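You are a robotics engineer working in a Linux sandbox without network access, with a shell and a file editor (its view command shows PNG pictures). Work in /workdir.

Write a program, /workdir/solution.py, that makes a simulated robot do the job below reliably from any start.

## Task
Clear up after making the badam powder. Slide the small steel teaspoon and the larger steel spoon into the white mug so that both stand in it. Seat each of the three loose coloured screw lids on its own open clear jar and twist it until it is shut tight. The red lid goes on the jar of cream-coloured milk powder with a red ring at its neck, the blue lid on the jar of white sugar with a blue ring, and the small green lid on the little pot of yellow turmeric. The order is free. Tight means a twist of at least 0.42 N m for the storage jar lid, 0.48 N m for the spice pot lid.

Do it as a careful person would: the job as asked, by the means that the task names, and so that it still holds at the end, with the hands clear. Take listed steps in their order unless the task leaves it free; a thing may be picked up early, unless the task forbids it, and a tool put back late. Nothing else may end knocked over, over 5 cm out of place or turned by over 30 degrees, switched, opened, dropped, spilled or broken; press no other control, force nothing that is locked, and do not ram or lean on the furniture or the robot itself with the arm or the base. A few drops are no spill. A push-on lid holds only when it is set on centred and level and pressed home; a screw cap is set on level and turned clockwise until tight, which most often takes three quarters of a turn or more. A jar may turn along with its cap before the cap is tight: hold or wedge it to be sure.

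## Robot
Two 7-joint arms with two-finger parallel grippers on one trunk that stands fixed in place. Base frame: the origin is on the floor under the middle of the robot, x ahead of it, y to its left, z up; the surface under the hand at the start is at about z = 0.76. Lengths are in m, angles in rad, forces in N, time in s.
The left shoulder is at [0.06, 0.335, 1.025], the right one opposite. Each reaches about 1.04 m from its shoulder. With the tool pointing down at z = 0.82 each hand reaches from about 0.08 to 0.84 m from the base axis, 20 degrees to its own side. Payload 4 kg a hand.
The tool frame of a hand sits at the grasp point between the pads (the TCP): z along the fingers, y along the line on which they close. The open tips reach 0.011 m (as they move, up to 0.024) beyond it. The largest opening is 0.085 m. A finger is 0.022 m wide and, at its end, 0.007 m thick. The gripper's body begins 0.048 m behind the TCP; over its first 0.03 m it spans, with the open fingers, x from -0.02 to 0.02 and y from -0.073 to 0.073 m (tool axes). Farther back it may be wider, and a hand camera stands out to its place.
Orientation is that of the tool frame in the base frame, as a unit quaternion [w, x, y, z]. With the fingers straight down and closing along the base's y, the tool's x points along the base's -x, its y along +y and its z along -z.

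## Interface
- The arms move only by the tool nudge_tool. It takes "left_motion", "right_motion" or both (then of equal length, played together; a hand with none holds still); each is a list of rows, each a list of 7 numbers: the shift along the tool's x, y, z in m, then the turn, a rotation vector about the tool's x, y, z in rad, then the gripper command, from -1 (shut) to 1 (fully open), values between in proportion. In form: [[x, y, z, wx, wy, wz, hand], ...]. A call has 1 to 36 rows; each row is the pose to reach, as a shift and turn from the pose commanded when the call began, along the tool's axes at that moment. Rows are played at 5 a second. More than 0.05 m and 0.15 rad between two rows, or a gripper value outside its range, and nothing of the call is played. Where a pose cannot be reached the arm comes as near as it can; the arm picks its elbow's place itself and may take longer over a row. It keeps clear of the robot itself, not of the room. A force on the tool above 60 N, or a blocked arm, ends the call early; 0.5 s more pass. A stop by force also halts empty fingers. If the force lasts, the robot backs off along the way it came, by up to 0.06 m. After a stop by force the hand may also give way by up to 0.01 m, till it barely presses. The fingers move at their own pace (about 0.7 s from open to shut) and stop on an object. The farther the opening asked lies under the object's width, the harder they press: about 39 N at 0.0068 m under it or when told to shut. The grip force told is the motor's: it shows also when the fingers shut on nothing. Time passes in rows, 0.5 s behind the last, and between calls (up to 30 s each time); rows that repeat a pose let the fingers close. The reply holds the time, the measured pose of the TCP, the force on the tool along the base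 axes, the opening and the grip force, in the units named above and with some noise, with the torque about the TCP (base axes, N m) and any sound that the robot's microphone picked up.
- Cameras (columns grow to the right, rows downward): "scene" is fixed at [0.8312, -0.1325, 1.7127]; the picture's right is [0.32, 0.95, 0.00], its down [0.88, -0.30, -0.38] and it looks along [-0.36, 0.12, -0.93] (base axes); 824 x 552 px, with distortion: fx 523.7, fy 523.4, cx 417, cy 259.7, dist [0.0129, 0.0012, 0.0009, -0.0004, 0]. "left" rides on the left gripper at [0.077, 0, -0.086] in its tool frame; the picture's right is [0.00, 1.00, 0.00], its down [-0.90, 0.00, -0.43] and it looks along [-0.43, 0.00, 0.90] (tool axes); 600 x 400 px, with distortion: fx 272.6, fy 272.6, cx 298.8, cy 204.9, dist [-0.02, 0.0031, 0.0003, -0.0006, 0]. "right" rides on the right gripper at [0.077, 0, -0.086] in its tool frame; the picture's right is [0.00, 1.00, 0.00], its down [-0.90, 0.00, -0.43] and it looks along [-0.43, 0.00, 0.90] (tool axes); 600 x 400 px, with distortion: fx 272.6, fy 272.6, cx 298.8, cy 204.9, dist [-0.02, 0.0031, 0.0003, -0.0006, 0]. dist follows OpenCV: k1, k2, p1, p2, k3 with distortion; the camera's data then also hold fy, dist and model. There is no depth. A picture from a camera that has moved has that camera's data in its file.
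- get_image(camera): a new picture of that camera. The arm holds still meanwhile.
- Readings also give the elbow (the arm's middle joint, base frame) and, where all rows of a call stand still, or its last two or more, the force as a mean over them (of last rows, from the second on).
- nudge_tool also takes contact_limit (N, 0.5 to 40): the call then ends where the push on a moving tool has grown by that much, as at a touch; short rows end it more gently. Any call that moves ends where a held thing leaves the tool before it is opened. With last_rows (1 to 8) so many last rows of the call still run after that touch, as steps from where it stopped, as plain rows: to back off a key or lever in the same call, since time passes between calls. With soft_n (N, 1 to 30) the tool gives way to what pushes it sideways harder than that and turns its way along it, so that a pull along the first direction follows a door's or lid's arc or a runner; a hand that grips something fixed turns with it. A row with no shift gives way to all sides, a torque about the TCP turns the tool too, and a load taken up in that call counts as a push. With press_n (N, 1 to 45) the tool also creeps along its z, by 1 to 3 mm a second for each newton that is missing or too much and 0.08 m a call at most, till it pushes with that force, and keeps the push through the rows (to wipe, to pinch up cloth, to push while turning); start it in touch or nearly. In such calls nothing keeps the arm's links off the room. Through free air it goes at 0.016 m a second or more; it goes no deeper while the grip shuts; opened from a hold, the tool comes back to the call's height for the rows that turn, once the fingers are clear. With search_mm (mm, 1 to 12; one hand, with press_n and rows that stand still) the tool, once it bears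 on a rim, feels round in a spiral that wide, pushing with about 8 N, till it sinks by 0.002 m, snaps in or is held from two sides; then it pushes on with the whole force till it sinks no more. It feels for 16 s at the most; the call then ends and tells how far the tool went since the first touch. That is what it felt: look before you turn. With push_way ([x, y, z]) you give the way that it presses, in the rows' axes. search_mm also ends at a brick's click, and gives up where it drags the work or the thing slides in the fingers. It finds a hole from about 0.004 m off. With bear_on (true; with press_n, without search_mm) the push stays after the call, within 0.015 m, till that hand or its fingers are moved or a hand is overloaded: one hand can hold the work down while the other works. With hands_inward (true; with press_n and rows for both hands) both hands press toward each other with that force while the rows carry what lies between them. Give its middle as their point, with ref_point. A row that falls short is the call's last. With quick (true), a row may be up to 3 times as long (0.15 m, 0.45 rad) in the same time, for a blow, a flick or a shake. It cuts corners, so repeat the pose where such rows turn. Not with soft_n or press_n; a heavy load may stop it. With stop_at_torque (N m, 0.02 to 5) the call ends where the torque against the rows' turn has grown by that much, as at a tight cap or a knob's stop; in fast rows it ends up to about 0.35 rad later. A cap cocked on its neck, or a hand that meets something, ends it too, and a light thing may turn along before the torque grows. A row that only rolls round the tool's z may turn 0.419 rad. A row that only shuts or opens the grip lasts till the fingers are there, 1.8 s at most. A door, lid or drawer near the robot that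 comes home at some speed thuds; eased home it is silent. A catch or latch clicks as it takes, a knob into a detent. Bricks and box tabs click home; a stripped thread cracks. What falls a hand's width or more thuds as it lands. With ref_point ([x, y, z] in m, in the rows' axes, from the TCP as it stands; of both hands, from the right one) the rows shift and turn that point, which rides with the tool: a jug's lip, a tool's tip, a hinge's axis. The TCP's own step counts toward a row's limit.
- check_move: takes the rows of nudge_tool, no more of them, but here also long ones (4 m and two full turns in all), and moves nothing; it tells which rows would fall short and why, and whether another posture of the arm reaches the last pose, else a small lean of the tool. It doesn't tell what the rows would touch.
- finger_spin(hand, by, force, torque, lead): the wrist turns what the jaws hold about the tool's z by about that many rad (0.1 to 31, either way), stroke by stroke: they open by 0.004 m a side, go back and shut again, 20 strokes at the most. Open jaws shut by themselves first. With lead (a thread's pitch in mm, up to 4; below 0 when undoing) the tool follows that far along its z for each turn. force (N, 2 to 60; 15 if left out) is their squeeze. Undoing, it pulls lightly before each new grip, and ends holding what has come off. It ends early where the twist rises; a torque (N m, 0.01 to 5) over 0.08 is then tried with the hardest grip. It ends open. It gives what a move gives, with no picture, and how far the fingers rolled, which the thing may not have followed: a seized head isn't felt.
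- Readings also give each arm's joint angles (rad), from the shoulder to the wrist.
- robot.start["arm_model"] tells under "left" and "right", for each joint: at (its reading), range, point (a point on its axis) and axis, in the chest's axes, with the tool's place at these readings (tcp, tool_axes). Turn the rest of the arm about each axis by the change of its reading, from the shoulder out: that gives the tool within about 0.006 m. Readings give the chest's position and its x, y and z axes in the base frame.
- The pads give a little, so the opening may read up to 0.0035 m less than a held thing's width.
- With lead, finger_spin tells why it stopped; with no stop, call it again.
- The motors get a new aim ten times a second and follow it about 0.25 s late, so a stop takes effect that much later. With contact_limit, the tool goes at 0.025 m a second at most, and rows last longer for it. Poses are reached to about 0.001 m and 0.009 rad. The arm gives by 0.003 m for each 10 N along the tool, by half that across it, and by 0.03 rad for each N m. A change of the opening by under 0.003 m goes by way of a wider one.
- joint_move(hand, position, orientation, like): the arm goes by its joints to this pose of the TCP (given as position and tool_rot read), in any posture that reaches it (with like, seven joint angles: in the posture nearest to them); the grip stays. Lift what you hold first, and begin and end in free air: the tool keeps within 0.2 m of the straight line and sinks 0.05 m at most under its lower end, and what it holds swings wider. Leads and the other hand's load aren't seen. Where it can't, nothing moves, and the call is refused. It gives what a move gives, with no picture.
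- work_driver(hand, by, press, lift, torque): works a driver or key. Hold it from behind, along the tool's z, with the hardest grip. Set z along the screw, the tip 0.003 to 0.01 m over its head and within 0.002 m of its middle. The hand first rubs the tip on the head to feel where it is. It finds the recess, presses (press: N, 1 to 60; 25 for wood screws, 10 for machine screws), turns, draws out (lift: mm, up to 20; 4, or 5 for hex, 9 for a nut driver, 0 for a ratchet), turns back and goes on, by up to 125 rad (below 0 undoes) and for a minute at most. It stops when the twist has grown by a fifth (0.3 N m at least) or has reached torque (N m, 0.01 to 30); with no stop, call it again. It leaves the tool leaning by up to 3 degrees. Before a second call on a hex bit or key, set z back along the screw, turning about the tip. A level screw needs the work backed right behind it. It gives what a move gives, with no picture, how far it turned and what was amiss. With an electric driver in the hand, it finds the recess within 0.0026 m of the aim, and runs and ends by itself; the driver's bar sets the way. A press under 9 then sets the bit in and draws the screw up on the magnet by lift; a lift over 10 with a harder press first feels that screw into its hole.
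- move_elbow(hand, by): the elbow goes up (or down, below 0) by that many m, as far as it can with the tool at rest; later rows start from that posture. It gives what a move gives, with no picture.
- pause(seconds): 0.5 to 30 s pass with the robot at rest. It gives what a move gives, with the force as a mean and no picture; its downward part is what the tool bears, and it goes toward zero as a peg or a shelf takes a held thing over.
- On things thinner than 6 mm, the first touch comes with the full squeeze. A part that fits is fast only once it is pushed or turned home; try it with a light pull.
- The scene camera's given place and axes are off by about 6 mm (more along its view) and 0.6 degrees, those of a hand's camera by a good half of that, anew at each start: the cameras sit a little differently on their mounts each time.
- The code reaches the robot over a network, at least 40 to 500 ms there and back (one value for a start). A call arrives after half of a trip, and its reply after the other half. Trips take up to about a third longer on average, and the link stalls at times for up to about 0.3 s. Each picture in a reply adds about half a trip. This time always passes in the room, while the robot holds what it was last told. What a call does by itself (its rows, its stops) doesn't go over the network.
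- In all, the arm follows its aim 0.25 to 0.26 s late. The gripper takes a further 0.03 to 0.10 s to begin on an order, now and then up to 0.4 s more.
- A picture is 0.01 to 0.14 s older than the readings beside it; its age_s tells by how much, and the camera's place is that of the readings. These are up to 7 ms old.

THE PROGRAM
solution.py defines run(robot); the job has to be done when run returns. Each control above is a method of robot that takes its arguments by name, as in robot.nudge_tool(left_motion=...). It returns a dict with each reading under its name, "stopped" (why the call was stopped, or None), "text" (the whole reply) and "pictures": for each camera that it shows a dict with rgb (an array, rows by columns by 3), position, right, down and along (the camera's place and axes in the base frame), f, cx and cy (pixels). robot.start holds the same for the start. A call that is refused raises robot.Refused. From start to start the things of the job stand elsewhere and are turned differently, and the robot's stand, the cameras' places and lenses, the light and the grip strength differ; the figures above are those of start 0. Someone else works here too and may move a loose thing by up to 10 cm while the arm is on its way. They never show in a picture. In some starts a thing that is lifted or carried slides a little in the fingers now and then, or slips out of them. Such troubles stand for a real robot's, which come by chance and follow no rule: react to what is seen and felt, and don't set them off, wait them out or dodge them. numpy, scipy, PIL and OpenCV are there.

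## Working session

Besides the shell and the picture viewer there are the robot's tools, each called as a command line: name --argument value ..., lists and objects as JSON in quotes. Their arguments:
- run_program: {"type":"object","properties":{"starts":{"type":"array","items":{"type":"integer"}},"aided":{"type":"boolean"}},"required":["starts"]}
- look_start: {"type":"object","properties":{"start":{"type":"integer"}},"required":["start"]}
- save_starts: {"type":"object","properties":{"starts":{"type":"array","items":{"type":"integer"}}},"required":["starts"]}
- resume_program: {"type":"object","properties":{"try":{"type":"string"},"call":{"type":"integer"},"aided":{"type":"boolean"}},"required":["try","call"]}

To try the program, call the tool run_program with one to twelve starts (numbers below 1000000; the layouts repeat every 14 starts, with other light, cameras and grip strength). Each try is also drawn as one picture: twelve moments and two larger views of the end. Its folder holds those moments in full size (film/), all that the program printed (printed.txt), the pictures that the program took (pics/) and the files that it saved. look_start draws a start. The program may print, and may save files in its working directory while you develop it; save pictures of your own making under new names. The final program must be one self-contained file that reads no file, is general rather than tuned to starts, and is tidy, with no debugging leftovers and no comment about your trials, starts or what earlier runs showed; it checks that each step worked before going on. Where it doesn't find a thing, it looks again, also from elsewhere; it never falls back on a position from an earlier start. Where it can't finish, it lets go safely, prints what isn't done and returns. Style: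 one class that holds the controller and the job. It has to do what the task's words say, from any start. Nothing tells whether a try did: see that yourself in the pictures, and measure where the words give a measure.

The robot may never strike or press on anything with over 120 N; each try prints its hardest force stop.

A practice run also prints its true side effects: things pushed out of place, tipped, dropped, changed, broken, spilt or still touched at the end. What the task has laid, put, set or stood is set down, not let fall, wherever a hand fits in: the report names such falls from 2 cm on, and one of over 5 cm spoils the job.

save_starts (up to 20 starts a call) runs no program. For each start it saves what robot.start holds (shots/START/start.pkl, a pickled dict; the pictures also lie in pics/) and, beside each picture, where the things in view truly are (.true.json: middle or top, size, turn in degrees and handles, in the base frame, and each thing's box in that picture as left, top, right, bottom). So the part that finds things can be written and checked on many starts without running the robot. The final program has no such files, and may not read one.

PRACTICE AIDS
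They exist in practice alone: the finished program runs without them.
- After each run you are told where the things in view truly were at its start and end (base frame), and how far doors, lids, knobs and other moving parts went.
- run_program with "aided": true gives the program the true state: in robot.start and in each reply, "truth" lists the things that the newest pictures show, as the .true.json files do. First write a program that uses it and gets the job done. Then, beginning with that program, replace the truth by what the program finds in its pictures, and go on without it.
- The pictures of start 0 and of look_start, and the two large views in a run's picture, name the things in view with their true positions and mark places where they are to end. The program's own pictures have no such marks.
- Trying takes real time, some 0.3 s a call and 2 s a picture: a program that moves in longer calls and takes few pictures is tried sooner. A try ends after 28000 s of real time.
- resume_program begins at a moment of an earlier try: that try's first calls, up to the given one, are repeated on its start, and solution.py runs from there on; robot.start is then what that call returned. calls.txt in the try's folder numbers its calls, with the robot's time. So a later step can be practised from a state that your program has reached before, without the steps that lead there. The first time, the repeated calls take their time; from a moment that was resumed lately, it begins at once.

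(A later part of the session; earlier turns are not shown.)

```bash
cd /workdir; cat src/d_job.py
```

```text
    # ------------------------------------------------------------- any thing

    def still_there(self, hand, name):
        """Look at a thing from a hand; False if it lies too far off for the plan that is in hand."""
        before = self.place[name]
        self.find(hand, name)
        return not self.differ(self.place[name], before)

    def reach_for(self, name, make_plan, hover):
        """Bring an open hand to hover over a thing, planning anew whenever the thing has moved."""
        for _ in range(5):
            plan = make_plan(name)
            if not plan:
                self.unseen.add(name)
                raise RuntimeError(f"no way was found to handle the {name}")
            self.park(OTHER[plan.hand])
            self.withdraw(plan.hand)
            self.opening[plan.hand] = FULL_OPEN
            self.travel(plan.hand, plan.q[0])
            low = shifted(plan.path[1], UP * hover)
            self.move(plan.hand, (plan.path[0] + low) / 2, rest=1)
            if self.still_there(plan.hand, name):
                self.move(plan.hand, low, step=0.03, rest=2)
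                if self.still_there(plan.hand, name):
                    return plan
        raise RuntimeError(f"the {name} does not stay in place")

    def holds(self, hand, thinnest):
        return self.state[hand + "_opening"] > thinnest and self.state[hand + "_grasp_force"] > 5

    def carrying(self, hand):
        return hand in self.load and self.holds(hand, self.load[hand].thinnest)

    def carry_back(self, hand):
        """Bring what a hand still carries over the place that it was taken from."""
        if self.carrying(hand):
            load, here = self.load[hand], self.pose(hand)
            with suppress(RuntimeError):
                self.move(hand, at_height(here, max(here[2], load.home[2])), step=0.02)
            if load.posture is not None:
                self.travel(hand, load.posture, load.balls)
            self.move(hand, load.home, step=0.03)

    def set_down(self, hand):
        """Lower what a hand still carries until something bears it."""
        if self.carrying(hand):
            self.move(hand, at_height(self.pose(hand), TABLE), contact_limit=4)

    def release(self, hand):
        self.load.pop(hand, None)
        if self.state[hand + "_grasp_force"] > 2 or self.opening[hand] == SHUT:
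            self.set_grip(hand, min(FULL_OPEN, self.state[hand + "_opening"] + 0.02))

    # ------------------------------------------------------------------ lids

    @staticmethod
    def lid_on_tool(jar, pitch):
        """Where the middle of a lid's top lies, in tool axes, when it is gripped at a pitch."""
        grip = pinch_pose(np.array([0.008 * np.sin(pitch), 0.0, 0.0015]), 0.0, pitch, 2 * jar.lid_radius)
        return (UP * LID_HEIGHT - grip[:3]) @ attitude(0.0, pitch)

    def seat_point(self, colour):
        """The middle of a lid's top when it sits on its jar."""
        return np.r_[self.place[colour + " jar"], TABLE + JARS[colour].rim + SEATED]

    def plan_capping(self, hand, colour, pitches, holding=False):
        """How a hand fetches a lid, shows its jar to the camera, seats the lid and turns one stroke.

        A far jar takes a leaning hand and shorter strokes.
        """
        jar, seat = JARS[colour], self.seat_point(colour)
        fetching = not holding and colour not in self.capped
        options = []
        for pitch, sweep, middle in itertools.product(pitches, (2.7, 1.8, 1.3), (0.0, -0.5, 0.5)):
            on_tool = self.lid_on_tool(jar, pitch)
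            yaw = self.heading(hand, seat) + middle + sweep / 2
            view = pose_for(np.r_[(seat - 0.074 * level(yaw))[:2], TABLE + CARRY], yaw, pitch, on_tool)
            stroke = [pose_for(seat, yaw - sweep * share, pitch, on_tool) for share in (0, 0.5, 1)]
            if colour in self.capped:
                lead = [shifted(stroke[0], UP * 0.11)]
            else:
                lead = [view, pose_for(seat + UP * 0.02, yaw, pitch + jar.tilt, on_tool)]
            for pick_turn in (0.0, -0.6, 0.6, -1.2, 1.2, -1.9, -2.6) if fetching else (0.0,):
                fetch = []
                if fetching:
                    lid = np.r_[self.place[colour + " lid"], TABLE + LID_HEIGHT]
                    grip = pose_for(lid, yaw + pick_turn, pitch, on_tool)
                    fetch = [at_height(grip, TRANSIT), grip, at_height(grip, view[2])]
                options.append(Record(cost=4 * pitch + 0.5 * (2.7 - sweep) + 0.4 * abs(middle) + 0.15 * abs(pick_turn),
                                      path=fetch + lead + stroke + [shifted(stroke[-1], UP * 0.02)],
                                      view=view, yaw=yaw, pitch=pitch, sweep=sweep))
        plan = self.plan(hand, options, hand_shape(jar.opening), [colour + " lid", colour + " jar"], holding)
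        if plan:
            plan.hold = self.plan_hold(colour, plan)
        return plan if plan and plan.hold else None

    def plan_hold(self, colour, capping):
        """How the free hand comes in from the side and pinches the jar under the capping hand."""
        jar, hand = JARS[colour], OTHER[capping.hand]
        axis = np.r_[self.place[colour + " jar"], TABLE + jar.hold_height]
        options = []
        swings = (0, -0.08, 0.08, -0.16, 0.16, -0.26, 0.26, -0.4, 0.4, -0.6, 0.6)
        for swing, steep, lane, far in itertools.product(swings, (0.0, 0.25), (0.0, -0.035, 0.035), (0.2, 0.15)):
            yaw, pitch = self.heading(hand, axis) + swing, jar.hold_pitch
            legs = [(far, lane, TRANSIT - axis[2], 0.95 - steep), (0.115, lane, 0.075, 1.15 - steep),
                    (0.075, 0.6 * lane, 0.012, pitch - 0.1 - steep / 2), (0.045, 0.0, 0.0, pitch),
                    (jar.hold_short, 0.0, 0.0, pitch)]
            path = [np.r_[axis - short * level(yaw) + side * level(yaw + np.pi / 2) + rise * UP, yaw, lean]
                    for short, side, rise, lean in legs]
            options.append(Record(cost=1.5 * abs(swing) + steep + 10 * abs(lane) - 8 * (far - 0.2), path=path))
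        stroke = capping.q[capping.marks[-4]:capping.marks[-2] + 1]
        capper = self.balls(capping.hand, stroke, hand_shape(2 * jar.lid_radius))
        return self.plan(hand, options, hand_shape(jar.opening), [colour + " jar", colour + " lid"], other=capper)

    def plan_lid(self, name):
        """The better hand's plan for a lid, with an upright hand if either can do it so."""
        colour = name.split()[0]
        for pitches in ((0.0,), (0.1, 0.2), (0.3, 0.4, 0.5)):
            plans = [plan for plan in (self.plan_capping(hand, colour, pitches) for hand in OTHER) if plan]
            if plans:
                return min(plans, key=lambda plan: plan.cost + plan.hold.cost)
        return None

    def grip_lid(self, hand, name, yaw, pitch):
        """From just above, lower the fingers round a lid on the table or on its jar and shut them."""
        jar = JARS[name.split()[0]]
        self.opening[hand] = jar.opening
        for _ in range(5):
            top = np.r_[self.place[name], TABLE + self.circle(name).height]
            grip = pose_for(top, yaw, pitch, self.lid_on_tool(jar, pitch))
            self.settle(hand, shifted(grip, UP * 0.02))
            self.move(hand, grip, contact_limit=3)
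            if self.measured(hand)[0][2] < grip[2] + 0.004:
                self.set_grip(hand, SHUT)
                if self.holds(hand, 2 * jar.lid_radius - 0.006):
                    return
                self.set_grip(hand, jar.opening)
            self.move(hand, shifted(grip, UP * 0.04), step=0.015, rest=2)
            if not self.still_there(hand, name):
                break
        raise RuntimeError(f"the fingers did not get hold of the {name.split()[0]} lid")

    def lift_lid(self, hand, colour, height):
        """Raise a gripped lid straight up, till the tool is at a height."""
        here = self.pose(hand)
        self.load[hand] = Record(home=at_height(here, height), posture=None,
                                 thinnest=2 * JARS[colour].lid_radius - 0.008)
        self.place.pop(colour + " lid", None)
        self.capped.discard(colour)
        self.move(hand, shifted(here, UP * 0.01), self.load[hand].home, step=0.025)

    def plan_turning_over(self, hand, name):
        """How a hand takes an upturned lid leaning far back, and leans far ahead to stand it past its balance."""
        jar, lid = JARS[name.split()[0]], np.r_[self.place[name], TABLE + LID_HEIGHT / 2]
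        middle = self.lid_on_tool(jar, TAKE_UPTURNED) - (UP * LID_HEIGHT / 2) @ attitude(0.0, TAKE_UPTURNED)
        tipped = jar.tip_over - TAKE_UPTURNED
        height = jar.lid_radius * np.sin(tipped) - LID_HEIGHT / 2 * np.cos(tipped)
        options = []
        for first, last, ahead, aside in itertools.product((-2.6, -2.1, -1.6, 1.6, 2.1, 2.6), (0, -0.5, 0.5, -1, 1),
                                                           (0.5, 0.58), (0, -0.08, 0.08, -0.16, 0.16)):
            spot = np.array([ahead, lid[1] + aside, TABLE + height])
            grip = pose_for(lid, self.heading(hand, lid) + first, TAKE_UPTURNED, middle)
            edge = pose_for(spot, self.heading(hand, spot) + last, jar.tip_over, middle)
            upright = at_height((grip + edge) / 2, TABLE + CARRY)
            options.append(Record(cost=5 * np.linalg.norm(spot - lid) + 0.5 * abs(last) - 0.5 * (abs(first) - 2.6),
                                  path=[at_height(grip, TRANSIT), grip, shifted(grip, UP * 0.08), upright,
                                        shifted(edge, UP * 0.08), edge,
                                        shifted(edge, UP * 0.02 - 0.07 * level(edge[3]))]))
        return self.plan(hand, options, hand_shape(jar.opening, [(*middle, jar.lid_radius)]), [name])

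    def turn_over(self, colour):
        """Tip a lid that lies upside down back onto its skirt."""
        name = colour + " lid"
        for hand in OTHER:
            self.park(hand)
        plan = cheapest(self.plan_turning_over(hand, name) for hand in OTHER)
        if not plan:
            raise RuntimeError(f"no way was found to turn the {name} over")
        hand, (_, grip, lifted, upright, above, edge, away) = plan.hand, plan.path
        self.opening[hand] = JARS[colour].opening
        self.travel(hand, plan.q[0])
        self.grip_lid(hand, name, *grip[3:])
        self.lift_lid(hand, colour, lifted[2])
        self.move(hand, upright, above, shifted(edge, UP * 0.02), step=0.025)
        self.move(hand, shifted(edge, -UP * 0.006), contact_limit=2)
        self.release(hand)
        self.move(hand, away, step=0.008)

    def find_jar(self, colour, plan):
        """With the lid in hand, measure where its jar stands. Returns the plan, renewed if the jar has moved."""
        hand, name = plan.hand, colour + " jar"
        for _ in range(4):
            self.move(hand, plan.view, step=0.03, rest=3)
            if not self.carrying(hand):
                raise RuntimeError(f"the {colour} lid has left the fingers")
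            if self.still_there(hand, name):
                return plan
            plan = self.plan_capping(hand, colour, (plan.pitch,), holding=True)
            if not plan:
                break
        raise RuntimeError(f"the {name} has moved out of this hand's reach")

    def hook_lid(self, colour, plan):
        """Hook the low side of the tilted lid's skirt behind the neck, level the lid and lower it till it touches.

        The skirt draws the jar under the lid's middle on the way.
        """
        hand, jar, ahead = plan.hand, JARS[colour], level(plan.yaw)
        on_tool, pitch = self.find_held_lid(hand, colour, plan.pitch)
        skirt = jar.lid_radius - 0.003
        hook = on_tool - np.array([skirt, 0.0, LID_HEIGHT]) @ attitude(0.0, pitch)
        edge = np.r_[self.place[colour + " jar"], TABLE + jar.rim - 0.0035] - skirt * ahead
        behind = pose_for(edge - 0.005 * ahead, plan.yaw, pitch + jar.tilt, hook)
        flat = pose_for(edge + 0.0035 * ahead, plan.yaw, pitch, hook)
        self.settle(hand, shifted(behind, UP * 0.014))
        self.move(hand, behind, shifted(behind, 0.0085 * ahead), flat, step=0.0025, turn=0.03, rest=1)
        self.load[hand].home = flat
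        self.move(hand, shifted(flat, -UP * 0.015), contact_limit=3)
        self.capped.add(colour)

    def seated(self, colour, plan):
        """Press the lid down on its jar; True if it comes to rest as low as the neck lets it go."""
        hand = plan.hand
        self.move(hand, self.pose(hand), rest=4, **self.pressing(hand, 6))
        on_tool, _ = self.find_held_lid(hand, colour, plan.pitch)
        position, axes = self.measured(hand)
        top = position + axes @ on_tool
        if not -0.01 < top[2] - self.seat_point(colour)[2] < 0.0035:
            return False
        self.place[colour + " jar"] = top[:2]
        self.load.pop(hand, None)
        return True

    def seat_lid(self, colour, plan):
        """Set the gripped lid level on its jar's neck, unless it sits there. Returns the plan that it came to use."""
        if colour in self.capped and self.seated(colour, plan):
            return plan
        for _ in range(3):
            self.lift_lid(plan.hand, colour, plan.view[2])
            plan = self.find_jar(colour, plan)
            self.hook_lid(colour, plan)
            if self.seated(colour, plan):
                return plan
        raise RuntimeError(f"the {colour} lid does not seat on its jar")

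    def pressing(self, hand, force):
        """Arguments of a move that keeps a push straight down."""
        return dict(press_n=force, push_way=(-UP @ self.aim[hand][1]).tolist())

    def hold_jar(self, colour, plan):
        """Pinch the jar with the free hand; if it is too wide for that, set the open fingertips against it."""
        jar = JARS[colour]
        plan.hold = self.plan_hold(colour, plan) or plan.hold
        hand, path = plan.hold.hand, plan.hold.path
        self.opening[hand] = jar.opening
        self.travel(hand, plan.hold.q[0])
        self.way_in[hand] = path
        self.move(hand, *path[:3], step=0.03)
        self.settle(hand, path[3])
        self.move(hand, path[4], contact_limit=3)
        if np.linalg.norm(self.measured(hand)[0] - path[4][:3]) > 0.014:
            raise RuntimeError(f"the fingers do not get round the {colour} jar")
        if not jar.wedged:
            self.set_grip(hand, SHUT)
            if not self.holds(hand, 2 * jar.radius - 0.007):
                raise RuntimeError(f"the fingers get no hold on the {colour} jar")

    def wedge(self, colour, plan, force):
        """Draw a wide jar by its lid into the V between the other hand's fingertips, until it bears with a force."""
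        outward = level(plan.hold.path[-1][3])
        for _ in range(5 * JARS[colour].wedged):
            pushes = [np.dot(self.state[hand + "_wrist_force"], outward) for hand in (plan.hand, plan.hold.hand)]
            missing = force - (pushes[0] - pushes[1]) / 2
            if abs(missing) < 1.2:
< truncated lines 275-410 >
...-------------------------------------------------------------- spoons

    def spoon_grip(self, name, hold):
        """The pose that pinches a spoon's handle on the table.

        A hold says how far along from the handle's end, with how much lean, and how far askew:
        at 0 the camera is on the side of the handle's end, at half a turn on the side of the bowl.
        """
        x, y, yaw = self.place[name]
        point = np.array([x, y, TABLE]) + (hold.along - SPOONS[name].length / 2) * level(yaw)
        return pinch_pose(point, yaw + np.pi + hold.askew, hold.lean, hold.opening)

    @staticmethod
    def spoon_on_tool(name, hold):
        """Balls in tool axes that cover a held spoon, from its tip over its middle to its handle's end."""
        spoon, way = SPOONS[name], np.sign(np.cos(hold.askew))
        line = np.array([[way * (hold.along - spoon.length * share), 0, 0.011] for share in (1, 0.8, 0.5, 0.25, 0)])
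        line = (line - pinch_pose(np.zeros(3), 0.0, hold.lean, SPOON_OPENING)[:3]) @ attitude(0.0, hold.lean)
        return np.c_[line, [0.008, spoon.width / 2, 0.01, 0.008, 0.008]]

    def plan_pinch(self, hand, name, alongs, width, leans, askews):
        """The best hold on a part of a spoon for which a hand has room; alongs come in the order of preference."""
        options = []
        for (rank, along), lean, askew in itertools.product(enumerate(alongs), leans, askews):
            hold = Record(cost=0.4 * rank + 3 * abs(np.sin(askew)), along=along, lean=lean, askew=askew,
                          width=width, opening=width + 0.023 + 0.019 * abs(np.tan(askew)))
            grip = self.spoon_grip(name, hold)
            hold.path = [at_height(grip, TRANSIT + 0.02), grip]
            options.append(hold)
        return self.plan(hand, options, hand_shape(max(hold.opening for hold in options)), [name])

    def standing_path(self, name, tip, yaw, pitch):
        """Poses that show the mug to the camera and bring a spoon's tip over its mouth and to its floor."""
        middle, side = np.r_[self.place["mug"], TABLE], SPOONS[name].side * level(yaw + np.pi / 2)
        points = [middle + side / 2 + UP * CARRY, middle + side / 2 + UP * (MUG.rim + 0.015),
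                  middle + side - 0.014 * level(yaw) + UP * MUG.floor]
        view = at_height(np.r_[middle - 0.16 * level(yaw), yaw, 0.8], pose_for(points[0], yaw, 0.8, tip)[2] + 0.01)
        return [view] + [pose_for(point, yaw, pitch, tip) for point in points]

    def plan_standing(self, name, hold):
        balls, options = self.spoon_on_tool(name, hold), []
        for swing, slant in itertools.product((0, -0.25, 0.25, -0.5, 0.5, -0.8, 0.8), (0.3, 0.18, 0.42)):
            yaw, pitch = self.heading(hold.hand, self.place["mug"]) + swing, np.pi / 2 - slant
            path = self.standing_path(name, balls[0, :3], yaw, pitch)
            path.append(shifted(path[-1], -0.04 * attitude(yaw, pitch)[:, 2]))
            options.append(Record(cost=abs(swing) + 3 * abs(slant - 0.3), path=path, tip=balls[0, :3]))
        return self.plan(hold.hand, options, hand_shape(0.02, balls), ["mug"])

    def plan_spoon(self, name):
        """An upright hold near the handle's end, by either hand, with which a spoon can be stood in the mug."""
        spoon = SPOONS[name]
        holds = [self.plan_pinch(hand, name, spoon.grips, spoon.handle, [0.0], (0.0, -0.15, 0.15)) for hand in OTHER]
        pairs = [(hold, self.plan_standing(name, hold)) for hold in holds if hold]
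        costs = [(hold.cost + standing.cost, hold) for hold, standing in pairs if standing]
        return min(costs, key=lambda pair: pair[0])[1] if costs else None

    def plan_any_hold(self, name):
        """The most upright hold not yet tried, anywhere on a spoon; best square on and near its middle."""
        spoon = SPOONS[name]
        handle, bowl = spoon.length * np.array([0.53, 0.43, 0.63, 0.33, 0.23, 0.13, 0.07]), [0.84 * spoon.length]
        kinds = ((handle, spoon.handle, (0.0, 0.3)), (bowl, spoon.width, (0.0, 0.3)),
                 (handle, spoon.handle, (0.6,)), (handle, spoon.handle, (0.9,)))
        for lean, (part, width, offs) in itertools.product(np.linspace(0, 1, 6), kinds):
            alongs = [along for along in part if (name, along, lean) not in self.tried]
            askews = {turn + side * off for turn in (0.0, np.pi) for side in (-1, 1) for off in offs}
            hold = alongs and cheapest(self.plan_pinch(hand, name, alongs, width, {lean, -lean}, askews)
                                       for hand in OTHER)
            if hold:
                return hold
        return None

    def straddle(self, name, hold, grip):
        """Feel the fingertips down onto the table on both sides of a spoon, and ease them shut till they touch it."""
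        hand = hold.hand
        self.set_grip(hand, hold.opening)
        self.settle(hand, shifted(grip, UP * 0.02))
        self.move(hand, shifted(grip, -UP * 0.008), contact_limit=2)
        if self.measured(hand)[0][2] > grip[2] + 0.003:
            raise RuntimeError(f"the fingers did not get down beside the {name}")
        growth = (fingertip(hold.width) - fingertip(hold.opening)) * np.cos(hold.lean)
        if growth > 0.002:
            self.move(hand, shifted(self.pose(hand), UP * (growth - 0.001)))
        for spare in (0.008, 0.003, -0.001):
            with suppress(RuntimeError):  # a first light touch may be reported as a lost hold
                self.set_grip(hand, hold.width + spare)

    def flatten(self, hold, grip):
        """Press a straddled handle flat with the shut fingertips; pinched aslant, it would twist out of them."""
        hand, above = hold.hand, shifted(grip, UP * 0.02)
        self.set_grip(hand, hold.opening)
        self.move(hand, above, step=0.01)
        self.set_grip(hand, 0.002)
        self.move(hand, shifted(grip, -UP * 0.004), contact_limit=3)
        self.move(hand, shifted(self.pose(hand), UP * 0.004), step=0.002)
        self.move(hand, above, step=0.01)

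    def take_spoon(self, name, make_plan):
        """Pinch a spoon where it lies and lift it. Returns the hold."""
        hold = self.reach_for(name, make_plan, hover=0.11)
        hand, grip = hold.hand, self.spoon_grip(name, hold)
        self.tried.add((name, hold.along, abs(hold.lean)))
        self.straddle(name, hold, grip)
        if not hold.lean and hold.width == SPOONS[name].handle:
            grip[:2] = self.measured(hand)[0][:2]
            self.flatten(hold, grip)
            self.straddle(name, hold, grip)
        for opening in (hold.width - 0.005, SHUT):
            with suppress(RuntimeError):
                self.set_grip(hand, opening)
        self.load[hand] = Record(home=at_height(grip, hold.path[0][2]), posture=None, thinnest=0.0015,
                                 balls=self.spoon_on_tool(name, hold), origin=self.place.pop(name))
        self.lift_spoon(hand, name)
        return hold

    def lift_spoon(self, hand, name):
        """Raise a pinched spoon, and where there is room take it in from the table's near edge on the way."""
        load = self.load[hand]
        self.move(hand, shifted(self.pose(hand), UP * 0.015), step=0.006)
        if not self.carrying(hand):
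            raise RuntimeError(f"the fingers missed the {name}")
        load.width = self.state[hand + "_opening"]
        inward = level(0.0) * max(0.0, min(place[0] for place in self.bare.values()) - load.origin[0])
        options = [Record(cost=-share, path=[shifted(load.home, share * inward)]) for share in (1.0, 0.5)]
        way = self.plan(hand, options, hand_shape(load.width, load.balls), from_here=True, least=0.008)
        self.move(hand, way.path[0] if way else load.home, step=0.03)
        load.posture = self.joints(hand)

    def keeps_spoon(self, hand, name):
        """Whether a spoon still lies in the fingers as it was lifted.

        One that has rolled onto its edge may hang down, so it is straightened on the table and lifted again.
        """
        if not self.carrying(hand):
            raise RuntimeError(f"the {name} has left the fingers")
        if self.holds(hand, self.load[hand].width - 0.003):
            return True
        self.carry_back(hand)
        self.set_down(hand)
        self.lift_spoon(hand, name)
        return False

    def lay_aside(self, name):
        """Take a spoon out of a tight spot and lay it crosswise on the free table between the lids' places."""
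        hold = self.take_spoon(name, self.plan_any_hold)
        hand, load, options = hold.hand, self.load[hold.hand], []
        spots = {tuple(spot) for a in self.bare.values() for b in self.bare.values() for spot in np.linspace(a, b, 7)}
        for spot, yaw in itertools.product(spots, (-np.pi / 2, np.pi / 2)):
            pose = pose_for(np.r_[spot, TABLE + 0.011], yaw, hold.lean, load.balls[2, :3])
            options.append(Record(cost=3 * np.linalg.norm((pose - load.home)[:2]),
                                  path=[at_height(pose, load.home[2]), pose]))
        way = self.plan(hand, options, hand_shape(FULL_OPEN, load.balls + [0, 0, 0, 0.035]))
        if not way:
            raise RuntimeError(f"there is no free place for the {name}")
        self.travel(hand, way.q[0], load.balls)
        load.home, load.posture = way.path[0], None
        self.move(hand, shifted(way.path[1], UP * 0.05), step=0.03)
        self.set_down(hand)
        self.release(hand)
        self.move(hand, load.home, step=0.03)
        tip, _, middle = (way.path[1][:3] + load.balls[:3, :3] @ attitude(*way.path[1][3:]).T)[:, :2]
        self.place[name] = np.r_[middle, np.arctan2(*(tip - middle)[::-1])]

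    def make_room(self, name):
        """Set the shut jar that is nearest to a hemmed-in spoon aside, to where its lid lay."""
        jars = {colour: self.place[colour + " jar"] for colour in JARS if colour in self.done}
        distances = {colour: np.linalg.norm(place - self.place[name][:2]) for colour, place in jars.items()
                     if self.differ(place, self.bare[colour + " lid"])}
        colour = min(distances, key=distances.get, default=None)
        if not colour or distances[colour] > 0.25:
            self.unseen.add(name)
            raise RuntimeError(f"no way was found to handle the {name}")
        self.homes.setdefault(colour, jars[colour])
        self.shift_jar(colour, self.bare[colour + " lid"])
        self.let_go()

    def slide_in(self, name, hold):
        """Carry the held spoon to the mug, lower it until its tip is felt to stand on the floor, and let go."""
        hand = hold.hand
        for _ in range(5):
            standing = self.plan_standing(name, hold)
            if not standing:
                raise RuntimeError("this hand cannot reach into the mug")
            self.keeps_spoon(hand, name)
            self.travel(hand, standing.q[0], self.load[hand].balls)
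            if not (self.keeps_spoon(hand, name) and self.still_there(hand, "mug")):
                continue
            view, above, rim, floor = self.standing_path(name, standing.tip, *standing.path[-1][3:])
            self.move(hand, above, shifted(rim, UP * 0.01), step=0.03, rest=1)
            touched = self.move(hand, rim, floor, shifted(floor, -UP * 0.015), contact_limit=2)
            if touched and self.measured(hand)[0][2] < floor[2] + 0.025:
                break
            self.move(hand, rim, above, view, step=0.02)
            if not touched:
                raise RuntimeError(f"the {name} is held too short to reach the mug's floor")
        else:
            raise RuntimeError(f"the {name} does not go into the mug")
        del self.load[hand]
        self.done.add(name)
        self.set_grip(hand, SPOON_OPENING)
        self.move(hand, self.pose(hand), rest=2)
        self.withdraw(hand, ["mug"])

    def stand_spoon(self, name):
        """Put a spoon into the mug. However it got there, it is in if it darkens a part of the mug's mouth."""
        before = self.mug_mouth()
        if not self.plan_spoon(name):
            if not self.plan_any_hold(name):
                self.make_room(name)
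            self.lay_aside(name)
        hold = self.take_spoon(name, self.plan_spoon)
        try:
            self.slide_in(name, hold)
        finally:
            self.let_go()
            after = self.mug_mouth()
            if before and after and not self.differ(before.place, after.place):
                darkened = np.mean(after.shade < 0.85 * before.shade) > 0.015
                (self.done.add if darkened else self.done.discard)(name)

    # --------------------------------------------------------- the whole job

    def let_go(self):
        """Put down or release whatever the hands hold, and bring them clear, the one at a jar's side first."""
        hands = sorted(OTHER, key=lambda hand: -abs(self.pose(hand)[4]))
        for step, hand in itertools.product((self.carry_back, self.set_down, self.release, self.park), hands):
            try:
                step(hand)
            except RuntimeError as trouble:
                print(f"While clearing the hands: {trouble}.")

    def set_aside(self):
        """The colours of the jars that have made room and are not yet back."""
        return [colour for colour, home in self.homes.items() if self.differ(self.place[colour + " jar"], home)]

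    def attempt(self, job):
        if len(self.calibrated) < len(OTHER):
            self.calibrate()
        needed = (job + " jar", job + " lid") if job in JARS else (job, "mug")
        lost = [name for name in needed if name in self.things() and name not in self.place]
        if lost:
            raise RuntimeError(f"the {lost[0]} is nowhere to be seen")
        if job in SPOONS:
            self.stand_spoon(job)
        elif job not in self.done:
            self.close_jar(job)
        else:
            self.shift_jar(job, self.homes[job])

    def work(self):
        """Take the jobs in turn, with a fresh look before each and at the end; jars set aside go back last."""
        tries = dict.fromkeys(JOBS, 0)
        self.let_go()
        for _ in range(TRIES * len(JOBS)):
            try:
                self.survey()
                pending = ([job for job in JOBS if job not in self.done and tries[job] < TRIES]
                           or [colour for colour in self.set_aside() if tries[colour] < TRIES])
                if not pending:
                    break
                job = min(pending, key=lambda job: tries[job] // 3)
                tries[job] += 1
                self.attempt(job)
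            except RuntimeError as trouble:
                print(f"Setback: {trouble}.")
            self.let_go()
        for job in JOBS:
            if job not in self.done:
                print(f"Not done: the {job} " + ("lid is not tight." if job in JARS else "is not in the mug."))
        for colour in self.set_aside():
            print(f"Not done: the {colour} jar is not back in its place.")


def run(robot):
    ClearUp(robot).work()
```

```bash
cd /workdir; sed -n 270,415p src/d_job.py
```

```text
        outward = level(plan.hold.path[-1][3])
        for _ in range(5 * JARS[colour].wedged):
            pushes = [np.dot(self.state[hand + "_wrist_force"], outward) for hand in (plan.hand, plan.hold.hand)]
            missing = force - (pushes[0] - pushes[1]) / 2
            if abs(missing) < 1.2:
                break
            step = np.clip(missing * GIVE, -0.008, 0.008)
            self.move(plan.hand, shifted(self.pose(plan.hand), -step * outward), step=0.003, rest=2)

    def centre_jar(self, colour, plan):
        """Wedge a wide jar lightly, and shift it sideways for as long as it bears on one fingertip alone."""
        left = level(plan.hold.path[-1][3] + np.pi / 2)
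        for _ in range(4 * JARS[colour].wedged):
            self.wedge(colour, plan, 5)
            skew = self.state[plan.hold.hand + "_wrist_torque"][2]
            if abs(skew) < 0.14:
                break
            self.move(plan.hand, shifted(self.pose(plan.hand), -0.003 * np.sign(skew) * left), rest=2)

    def twist(self, colour, plan):
        """The torque with which a hand turns a lid clockwise about its middle."""
        lever = self.aim[plan.hand][1] @ self.lid_on_tool(JARS[colour], plan.pitch)
        torque, force = (self.state[f"{plan.hand}_wrist_{kind}"] for kind in ("torque", "force"))
        return torque[2] - np.cross(lever, force)[2]

    def turning(self, colour, plan, turns):
        """Poses that turn a hand clockwise, from where it is aimed, round the middle of the lid in it."""
        here, on_tool = self.pose(plan.hand), self.lid_on_tool(JARS[colour], plan.pitch)
        middle = here[:3] + attitude(*here[3:]) @ on_tool
        return [pose_for(middle, here[3] - turn, here[4], on_tool) for turn in turns]

    def regrip_lid(self, colour, plan, yaw):
        """Let go of a lid on its jar, turn to a yaw over it and take it again."""
        hand, name = plan.hand, colour + " jar"
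        self.wedge(colour, plan, 0)
        self.set_grip(hand, JARS[colour].opening)
        self.move(hand, shifted(self.pose(hand), UP * 0.028), step=0.015)
        now = self.pose(hand, plan.yaw - plan.sweep / 2)[3]
        self.move(hand, *self.turning(colour, plan, np.linspace(0, now - yaw, 7)), turn=0.145, rest=2)
        self.find(hand, name)
        self.grip_lid(hand, name, yaw, plan.pitch)

    def turn_stroke(self, colour, plan):
        """Turn a lid through one stroke, wedging its jar anew on the way. Returns True where the lid binds."""
        parts = int(np.ceil(plan.sweep)) if JARS[colour].wedged else 1
        for _ in range(parts):
            self.centre_jar(colour, plan)
            arc = self.turning(colour, plan, np.arange(plan.sweep / parts, 0.01, -0.1)[::-1])
            if self.move(plan.hand, *arc, stop_at_torque=0.17, **self.pressing(plan.hand, 5)):
                return True
        return False

    def screw_lid(self, colour, plan):
        """Turn the seated lid clockwise, stroke by stroke, until it binds and can be made tight."""
        for _ in range(int(3 * np.pi / plan.sweep) + 1):
            if self.turn_stroke(colour, plan) and self.tighten_lid(colour, plan):
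                return
            self.regrip_lid(colour, plan, plan.yaw)
        raise RuntimeError(f"the {colour} lid turns without binding")

    def tighten_lid(self, colour, plan):
        """Turn on in small steps until the measured twist is safely above what counts as tight.

        For this the fingers close along the line of the other hand, where they bear a push best.
        Returns False if the lid turns out to run freely still.
        """
        hand, tight = plan.hand, JARS[colour].tight
        middle = plan.yaw - plan.sweep / 2
        across = middle + wrap(2 * (plan.hold.path[-1][3] - middle) + np.pi) / 2
        self.regrip_lid(colour, plan, np.clip(across + 0.2, plan.yaw - plan.sweep + 0.6, plan.yaw))
        twists, turned = [0.0], 0.0
        while turned < (0.9 if max(twists) > 0.2 else 0.45):
            self.wedge(colour, plan, 11)
            more = np.clip((tight + 0.14 - twists[-1]) / 2.4, 0.035, 0.12)
            self.move(hand, *self.turning(colour, plan, [more]), turn=0.045, rest=2)
            twists.append(self.twist(colour, plan))
            turned += more
            if twists[-1] > tight + 0.14 or np.mean(twists[-3:]) > tight + 0.07:
                print(f"The {colour} lid is tight: it bore a twist of {max(twists):.2f} N m.")
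                return True
        if max(twists) > 0.3:
            raise RuntimeError(f"the {colour} lid or its jar slips before it is tight")
        return False

    def release_jar(self, colour, plan):
        """Ease the forces between the hands, then take them off one after the other."""
        hand, holder = plan.hand, plan.hold.hand
        self.wedge(colour, plan, 0)
        self.set_grip(holder, JARS[colour].opening)
        self.move(holder, plan.hold.path[3], step=0.005)
        self.set_grip(hand, JARS[colour].opening)
        self.park(holder)
        self.move(hand, shifted(self.pose(hand), UP * 0.04), step=0.015, rest=2)

    def close_jar(self, colour):
        """Take a lid where it lies, on the table or on its jar, seat it if need be, and screw it tight."""
        on_jar = colour in self.capped
        name = colour + (" jar" if on_jar else " lid")
        plan = self.reach_for(name, self.plan_lid, hover=0.045)
        if not on_jar and self.upside_down(plan.hand, name):
            self.turn_over(colour)
            return
        self.grip_lid(plan.hand, name, plan.path[1][3], plan.pitch)
        plan = self.seat_lid(colour, plan)
        self.hold_jar(colour, plan)
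        try:
            self.screw_lid(colour, plan)
            self.done.add(colour)
        finally:
            self.release_jar(colour, plan)

    def plan_shift(self, name, goal):
        """How a hand takes a shut jar by its lid and brings it straight to a goal."""
        colour = name.split()[0]
        jar, seat = JARS[colour], self.seat_point(colour)
        for pitch in (0.0, 0.2, 0.4):
            on_tool, options = self.lid_on_tool(jar, pitch), []
            for yaw in np.arange(-5, 6) * np.pi / 6:
                start, end = (pose_for(point, yaw, pitch, on_tool) for point in (seat, np.r_[goal, seat[2]]))
                options.append(Record(cost=0.2 * abs(yaw),
                                      path=[at_height(start, TRANSIT), start, end, shifted(end, UP * 0.05)]))
            body = [(*(on_tool - UP * depth @ attitude(0.0, pitch)), jar.radius) for depth in (0.03, jar.rim - 0.04)]
            plan = cheapest(self.plan(hand, options, hand_shape(jar.opening, body), [name]) for hand in OTHER)
            if plan:
                return plan
        return None

    def shift_jar(self, colour, goal):
        """Move a shut jar, just clear of the table and without turning it."""
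        name = colour + " jar"
        plan = self.reach_for(name, lambda name: self.plan_shift(name, goal), hover=0.045)
        self.grip_lid(plan.hand, name, *plan.path[1][3:])
        start = self.pose(plan.hand)
        end = shifted(start, np.r_[goal - self.place[name], 0.0])
        self.move(plan.hand, shifted(start, UP * 0.006), shifted(end, UP * 0.006), step=0.01, rest=2)
        self.move(plan.hand, shifted(end, -UP * 0.002), contact_limit=6)
        self.place[name] = goal
        self.release(plan.hand)
        self.move(plan.hand, shifted(end, UP * 0.04), step=0.015, rest=2)

    # ---------------------------------------------------------------- spoons

    def spoon_grip(self, name, hold):
        """The pose that pinches a spoon's handle on the table.

        A hold says how far along from the handle's end, with how much lean, and how far askew:
```

```bash
cd /workdir; cat dev/seg.sh; dev/seg.sh 039_start136 '=== ROUND 0' '=== ROUND 2' 230 | grep -v "spot\|picture" | head -120; cat dev/tflat.py
```

```text
#!/bin/bash
# usage: seg.sh run 'start regex' 'end regex' [width]
awk "/$2/{f=1} f{print} /$3/{if(f)exit}" /workdir/runs/$1/dbg.txt | sed -E "s/np.float64//g; s/, /,/g; s/ T=\[[^,]*,[^,]*,/ T=[/; s/nudge/n/; s/(red|blue|green) (lid|jar) \[/[/g; s/'contact_limit': /cl/; s/'stop_at_torque': /st/; s/'press_n': /pn/; s/\.0 t/ t/g; s/ +/ /g; s/([^0-9])0\./\1./g; s/ oo=[.0-9]*//" | cut -c1-${4:-200}
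=== ROUND 0
[5] 350.6 joint l p=[ .404 -.0146 1.0103] y=2.79 pi=-.00 F=[-.1,.0,1.1] T=[.0] o=.0202 g=.1 dq=.07 | teaspoon [.452,-.032,.767] y-21 t13
[6] 351.8 n l p=[ .4035 -.0123 .9508] y=2.80 pi=.00 F=[-.9,.5,.6] T=[-.02] o=.0855 g=.1 | teaspoon [.452,-.032,.767] y-21 t13
[8] 354.1 n l p=[ .4029 -.0132 .8918] y=2.80 pi=.00 F=[.4,-.2,.1] T=[.04] o=.0855 g=.0 | teaspoon [.452,-.032,.767] y-21 t13
 plan {'cost': (.014),'along': (.02),'lean': (.0),'askew': (.0),'gap': (.041)} left
[10] 356.1 n l p=[ .403 -.0132 .8921] y=2.80 pi=.00 F=[-.6,.6,-.4] T=[.01] o=.0317 g=.1 | teaspoon [.452,-.032,.767] y-21 t13
[11] 357.9 n l p=[ .4055 -.0157 .8023] y=2.82 pi=-.00 F=[.6,-.4,-.3] T=[.03] o=.0317 g=.0 | teaspoon [.452,-.032,.767] y-21 t13
[12] 359.6 n l p=[ .4045 -.015 .7834] y=2.83 pi=.00 F=[.0,.4,1.0] T=[.01] o=.0317 g=.2 {cl2} | teaspoon [.452,-.032,.767] y-21 t13 stop
[13] 360.9 n l p=[ .4056 -.0155 .7842] y=2.83 pi=-.00 F=[.0,-.9,3.0] T=[-.01] o=.0166 g=.2 | teaspoon [.452,-.032,.767] y-21 t13
[14] 362.6 n l p=[ .4053 -.0148 .7843] y=2.83 pi=.00 F=[.1,.9,3.5] T=[.05] o=.0116 g=.0 | teaspoon [.452,-.032,.767] y-21 t13
[15] 363.6 n l p=[ .4052 -.0149 .7845] y=2.83 pi=.00 F=[-.2,-.5,3.2] T=[.01] o=.0088 g=9.7 | teaspoon [.453,-.03,.767] y-19 t16
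[16] 364.8 n l p=[ .405 -.0152 .7831] y=2.83 pi=.00 F=[.4,.2,-1.0] T=[.0] o=.0322 g=.1 | teaspoon [.452,-.034,.767] y-19 t18
[17] 365.8 n l p=[ .4063 -.0146 .8025] y=2.83 pi=.00 F=[-.3,-.7,-.4] T=[.03] o=.0322 g=.1 | teaspoon [.452,-.034,.767] y-19 t18
[18] 367.0 n l p=[ .4062 -.0147 .8024] y=2.83 pi=.00 F=[.6,.1,-.8] T=[.0] o=.0027 g=.0 | teaspoon [.452,-.034,.767] y-19 t18
[19] 368.5 n l p=[ .4059 -.0147 .7884] y=2.83 pi=.00 F=[-.9,.6,-.9] T=[-.01] o=.0027 g=.1 {cl3} | teaspoon [.453,-.032,.767] y-19 t6 stop
[20] 369.8 n l p=[ .4059 -.0146 .7924] y=2.83 pi=.00 F=[-.2,-.2,1.2] T=[.02] o=.0027 g=.1 | teaspoon [.453,-.032,.767] y-19 t5
[21] 370.8 n l p=[ .4057 -.0146 .8028] y=2.83 pi=.00 F=[.0,.1,.1] T=[-.01] o=.0027 g=.1 | teaspoon [.453,-.032,.767] y-19 t5
[22] 372.0 n l p=[ .4051 -.0152 .8026] y=2.83 pi=.00 F=[-.6,.2,.3] T=[.01] o=.0314 g=.1 | teaspoon [.453,-.032,.767] y-19 t5
[23] 373.2 n l p=[ .4051 -.0152 .8026] y=2.83 pi=.00 F=[-.6,-.3,-1.2] T=[.0] o=.0314 g=.0 | teaspoon [.453,-.032,.767] y-19 t5
[24] 374.9 n l p=[ .4054 -.0145 .7836] y=2.82 pi=.00 F=[-.7,.5,1.2] T=[-.01] o=.0314 g=.0 {cl2} | teaspoon [.453,-.032,.767] y-19 t5 stop
[25] 375.9 n l p=[ .4053 -.0151 .7841] y=2.82 pi=.00 F=[-.3,-.7,1.3] T=[.01] o=.0167 g=.0 | teaspoon [.453,-.032,.767] y-19 t5
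[26] 377.4 n l p=[ .4055 -.0149 .7841] y=2.83 pi=.00 F=[-1.0,-.6,2.7] T=[.01] o=.0121 g=.1 | teaspoon [.453,-.031,.767] y-19 t5
[27] 378.5 n l p=[ .4056 -.0145 .7841] y=2.83 pi=.00 F=[.5,.7,3.5] T=[-.03] o=.0092 g=9.1 | teaspoon [.453,-.031,.767] y-18 t6
[28] 379.5 n l p=[ .4057 -.0145 .7841] y=2.82 pi=.00 F=[.2,-.4,2.7] T=[.04] o=.0092 g=29.6 | teaspoon [.454,-.03,.767] y-18 t6
[29] 380.3 n l p=[ .4057 -.0145 .7841] y=2.82 pi=.00 F=[.0,-.1,3.3] T=[-.02] o=.0092 g=29.8 | teaspoon [.454,-.03,.767] y-18 t6
[30] 381.5 n l p=[ .4051 -.0148 .7984] y=2.83 pi=.00 F=[.4,.8,-.3] T=[-.01] o=.0092 g=29.1 | teaspoon [.453,-.03,.781] y-17 t8 in[-50. . 17.]
[31] 383.7 n l p=[ .4373 -.0145 1.0096] y=2.83 pi=-.00 F=[-.4,-.3,-.5] T=[.01] o=.0092 g=29.7 | teaspoon [.485,-.03,.993] y-17 t8 in[-50. . 17.]
[32] 387.6 n l p=[ .4365 -.0153 1.0092] y=2.83 pi=.00 F=[.6,.9,.0] T=[-.01] o=.0016 g=.0 | teaspoon [.495,-.02,.912] y15 t114 in[-57. 14. 97.]
PRINT ROUND 0 teaspoon 13 8 114 .0016
[33] 388.4 n l p=[ .4368 -.0156 1.0083] y=2.83 pi=.00 F=[.3,-.2,-2.1] T=[.03] o=.0 g=35.4 | teaspoon [.453,.021,.767] y115 t178 in[ -5. 40. 241.] STOP stopped in row 1 (left hand): the held thing left the tool; the commanded pose 
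PRINT ROUND 0 teaspoon the left hand stopped short: stopped in row 1 (left hand): the held thing left the tool; the commanded pose is now the measured one
[34] 389.4 n l p=[ .4365 -.0154 1.0093] y=2.83 pi=.00 F=[.2,1.2,-.2] T=[.03] o=.0198 g=.2 | teaspoon [.452,.021,.768] y115 t176
[35] 395.9 joint l p=[.3088 .4525 1.0596] y=.00 pi=.25 F=[-.6,.0,-.5] T=[.01] o=.0198 g=.1 dq=.00 | teaspoon [.452,.021,.768] y115 t176
=== ROUND 1
[37] 404.7 joint l p=[ .4723 -.0234 1.01 ] y=-1.16 pi=-.00 F=[.0,.6,-.9] T=[-.01] o=.0198 g=.1 dq=.03 | teaspoon [.452,.021,.768] y115 t176
[38] 405.9 n l p=[ .4721 -.0221 .9511] y=-1.17 pi=.00 F=[-.3,-1.3,-.3] T=[.0] o=.0852 g=.0 | teaspoon [.452,.021,.768] y115 t176
[40] 408.1 n l p=[ .4723 -.0223 .8924] y=-1.17 pi=.00 F=[.2,-.3,-.2] T=[.03] o=.0852 g=.0 | teaspoon [.452,.021,.768] y115 t176
 plan {'cost': (.0),'along': (.02),'lean': (.0),'askew': (.0),'gap': (.041)} left
[42] 410.1 n l p=[ .4723 -.0223 .8927] y=-1.17 pi=.00 F=[.0,.1,.4] T=[.0] o=.0314 g=.1 | teaspoon [.452,.021,.768] y115 t176
[43] 411.9 n l p=[ .4734 -.0249 .8028] y=-1.14 pi=.00 F=[-.4,-.2,.4] T=[.02] o=.0314 g=.1 | teaspoon [.452,.021,.768] y115 t176
[44] 413.7 n l p=[ .4736 -.0252 .7835] y=-1.14 pi=.00 F=[-.2,1.1,1.1] T=[-.01] o=.0314 g=.0 {cl2} | teaspoon [.452,.021,.768] y115 t176 stop
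[45] 414.5 n l p=[ .4742 -.0252 .7842] y=-1.14 pi=.00 F=[.7,1.2,.9] T=[.02] o=.0167 g=.3 | teaspoon [.452,.021,.768] y115 t176
[46] 415.5 n l p=[ .4734 -.0258 .7844] y=-1.14 pi=.00 F=[.1,.9,2.8] T=[.03] o=.0099 g=.0 | teaspoon [.452,.021,.768] y115 t176
[47] 416.5 n l p=[ .473 -.0261 .7843] y=-1.14 pi=.00 F=[-.6,.2,3.0] T=[-.02] o=.0094 g=.8 | teaspoon [.452,.021,.768] y114 t176
[48] 417.7 n l p=[ .4735 -.0253 .7833] y=-1.14 pi=.00 F=[.1,-.1,.1] T=[.01] o=.0322 g=.4 | teaspoon [.452,.021,.768] y114 t176
[49] 418.7 n l p=[ .473 -.0264 .8021] y=-1.13 pi=.00 F=[.2,.2,.6] T=[.0] o=.0322 g=.0 | teaspoon [.452,.021,.768] y114 t176
[50] 419.9 n l p=[ .4731 -.0265 .8023] y=-1.13 pi=.00 F=[.6,.2,.0] T=[-.02] o=.0016 g=.1 | teaspoon [.452,.021,.768] y114 t176
[51] 421.5 n l p=[ .4729 -.0262 .7894] y=-1.13 pi=.00 F=[.7,.2,.2] T=[.0] o=.0016 g=1.1 {cl3} | teaspoon [.453,.02,.765] y114 t173 stop
[52] 422.7 n l p=[ .4732 -.0266 .794 ] y=-1.13 pi=.00 F=[-.9,-.4,-.2] T=[-.01] o=.0016 g=.7 | teaspoon [.452,.02,.766] y114 t176
[53] 423.5 n l p=[ .4735 -.0269 .8024] y=-1.13 pi=.00 F=[-.2,.7,.0] T=[.02] o=.0016 g=.0 | teaspoon [.452,.021,.768] y114 t176
[54] 424.7 n l p=[ .4735 -.027 .8023] y=-1.13 pi=.00 F=[-.1,-.3,.9] T=[.01] o=.0316 g=.0 | teaspoon [.452,.021,.768] y114 t176
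[55] 425.9 n l p=[ .4735 -.027 .8023] y=-1.13 pi=.00 F=[-.1,.2,.2] T=[.03] o=.0316 g=.1 | teaspoon [.452,.021,.768] y114 t176
[56] 427.6 n l p=[ .4727 -.0263 .7834] y=-1.13 pi=.00 F=[-.2,.8,1.2] T=[-.05] o=.032 g=.1 {cl2} | teaspoon [.452,.021,.768] y114 t176 stop
[57] 428.7 n l p=[ .4734 -.0274 .7841] y=-1.13 pi=.00 F=[.4,-.3,1.2] T=[-.01] o=.0167 g=.0 | teaspoon [.452,.021,.768] y114 t176
[58] 430.2 n l p=[ .4727 -.027 .784 ] y=-1.13 pi=.00 F=[-.8,.3,2.6] T=[.01] o=.0115 g=.5 | teaspoon [.452,.021,.768] y114 t176
[59] 431.2 n l p=[ .4732 -.0266 .784 ] y=-1.13 pi=.00 F=[-1.0,.0,2.9] T=[.0] o=.0088 g=6.3 | teaspoon [.452,.021,.768] y114 t176
[60] 432.2 n l p=[ .4735 -.0267 .7842] y=-1.13 pi=.00 F=[.2,.6,2.8] T=[-.01] o=.0088 g=30.0 | teaspoon [.452,.021,.768] y115 t176
[61] 433.1 n l p=[ .4735 -.0267 .7842] y=-1.13 pi=.00 F=[.3,-.4,2.8] T=[-.03] o=.0088 g=30.5 | teaspoon [.452,.021,.768] y115 t176
[62] 434.3 n l p=[ .4738 -.0267 .7979] y=-1.13 pi=.00 F=[-.3,-.8,-.5] T=[-.02] o=.0088 g=30.2 | teaspoon [.452,.021,.782] y115 t176 in[-52. -. 16.]
[63] 437.4 n l p=[ .5065 -.0252 1.0102] y=-1.13 pi=.00 F=[-.2,.1,.5] T=[-.01] o=.0001 g=36.2 | teaspoon [.432,.111,.769] y-48 t18 in[-156. 10. 241.] STOP stopped in row 8 (left hand): the held thing left the tool; the commanded po
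PRINT ROUND 1 teaspoon the left hand stopped short: stopped in row 8 (left hand): the held thing left the tool; the commanded pose is now the measured one
[64] 438.7 n l p=[ .5065 -.0252 1.0102] y=-1.13 pi=.00 F=[.4,-.6,.1] T=[.0] o=.0201 g=.1 | teaspoon [.432,.111,.769] y-48 t18
[65] 443.0 joint l p=[.3083 .4519 1.0601] y=-.00 pi=.25 F=[-.5,.4,-.1] T=[.02] o=.0201 g=.1 dq=.03 | teaspoon [.432,.111,.769] y-48 t18
=== ROUND 2

class Flat(Resumed):
    def work(self):
        self.let_go(); self.survey()
        for i in range(12):
            name = 'teaspoon' if i < 8 else 'spoon'; self.focus = [name]
            dbg('=== ROUND', i)
            try:
                t0 = self.true[name]['tilt']
                hold = self.take_spoon(name, self.plan_spoon); hand = hold.hand; t1 = self.true[name]['tilt']
                self.move(hand, shifted(self.pose(hand), -UP * 0.1), self.pose(hand), rest=10); t2 = self.true[name]['tilt']
                print('ROUND', i, name, t0, t1, t2, self.state[hand + '_opening'])
                self.move(hand, at_height(self.pose(hand), 0.805 + 0.004 * (i % 4))); self.release(hand)
            except RuntimeError as e: print('ROUND', i, name, e)
            self.let_go(); self.take_in(self.look('scene'), list(SPOONS), WORKSPACE.middle, WORKSPACE.reach)
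            if name not in self.place: self.place[name] = np.r_[self.true[name]['centre'][:2], np.radians(self.true[name]['yaw'])]
```

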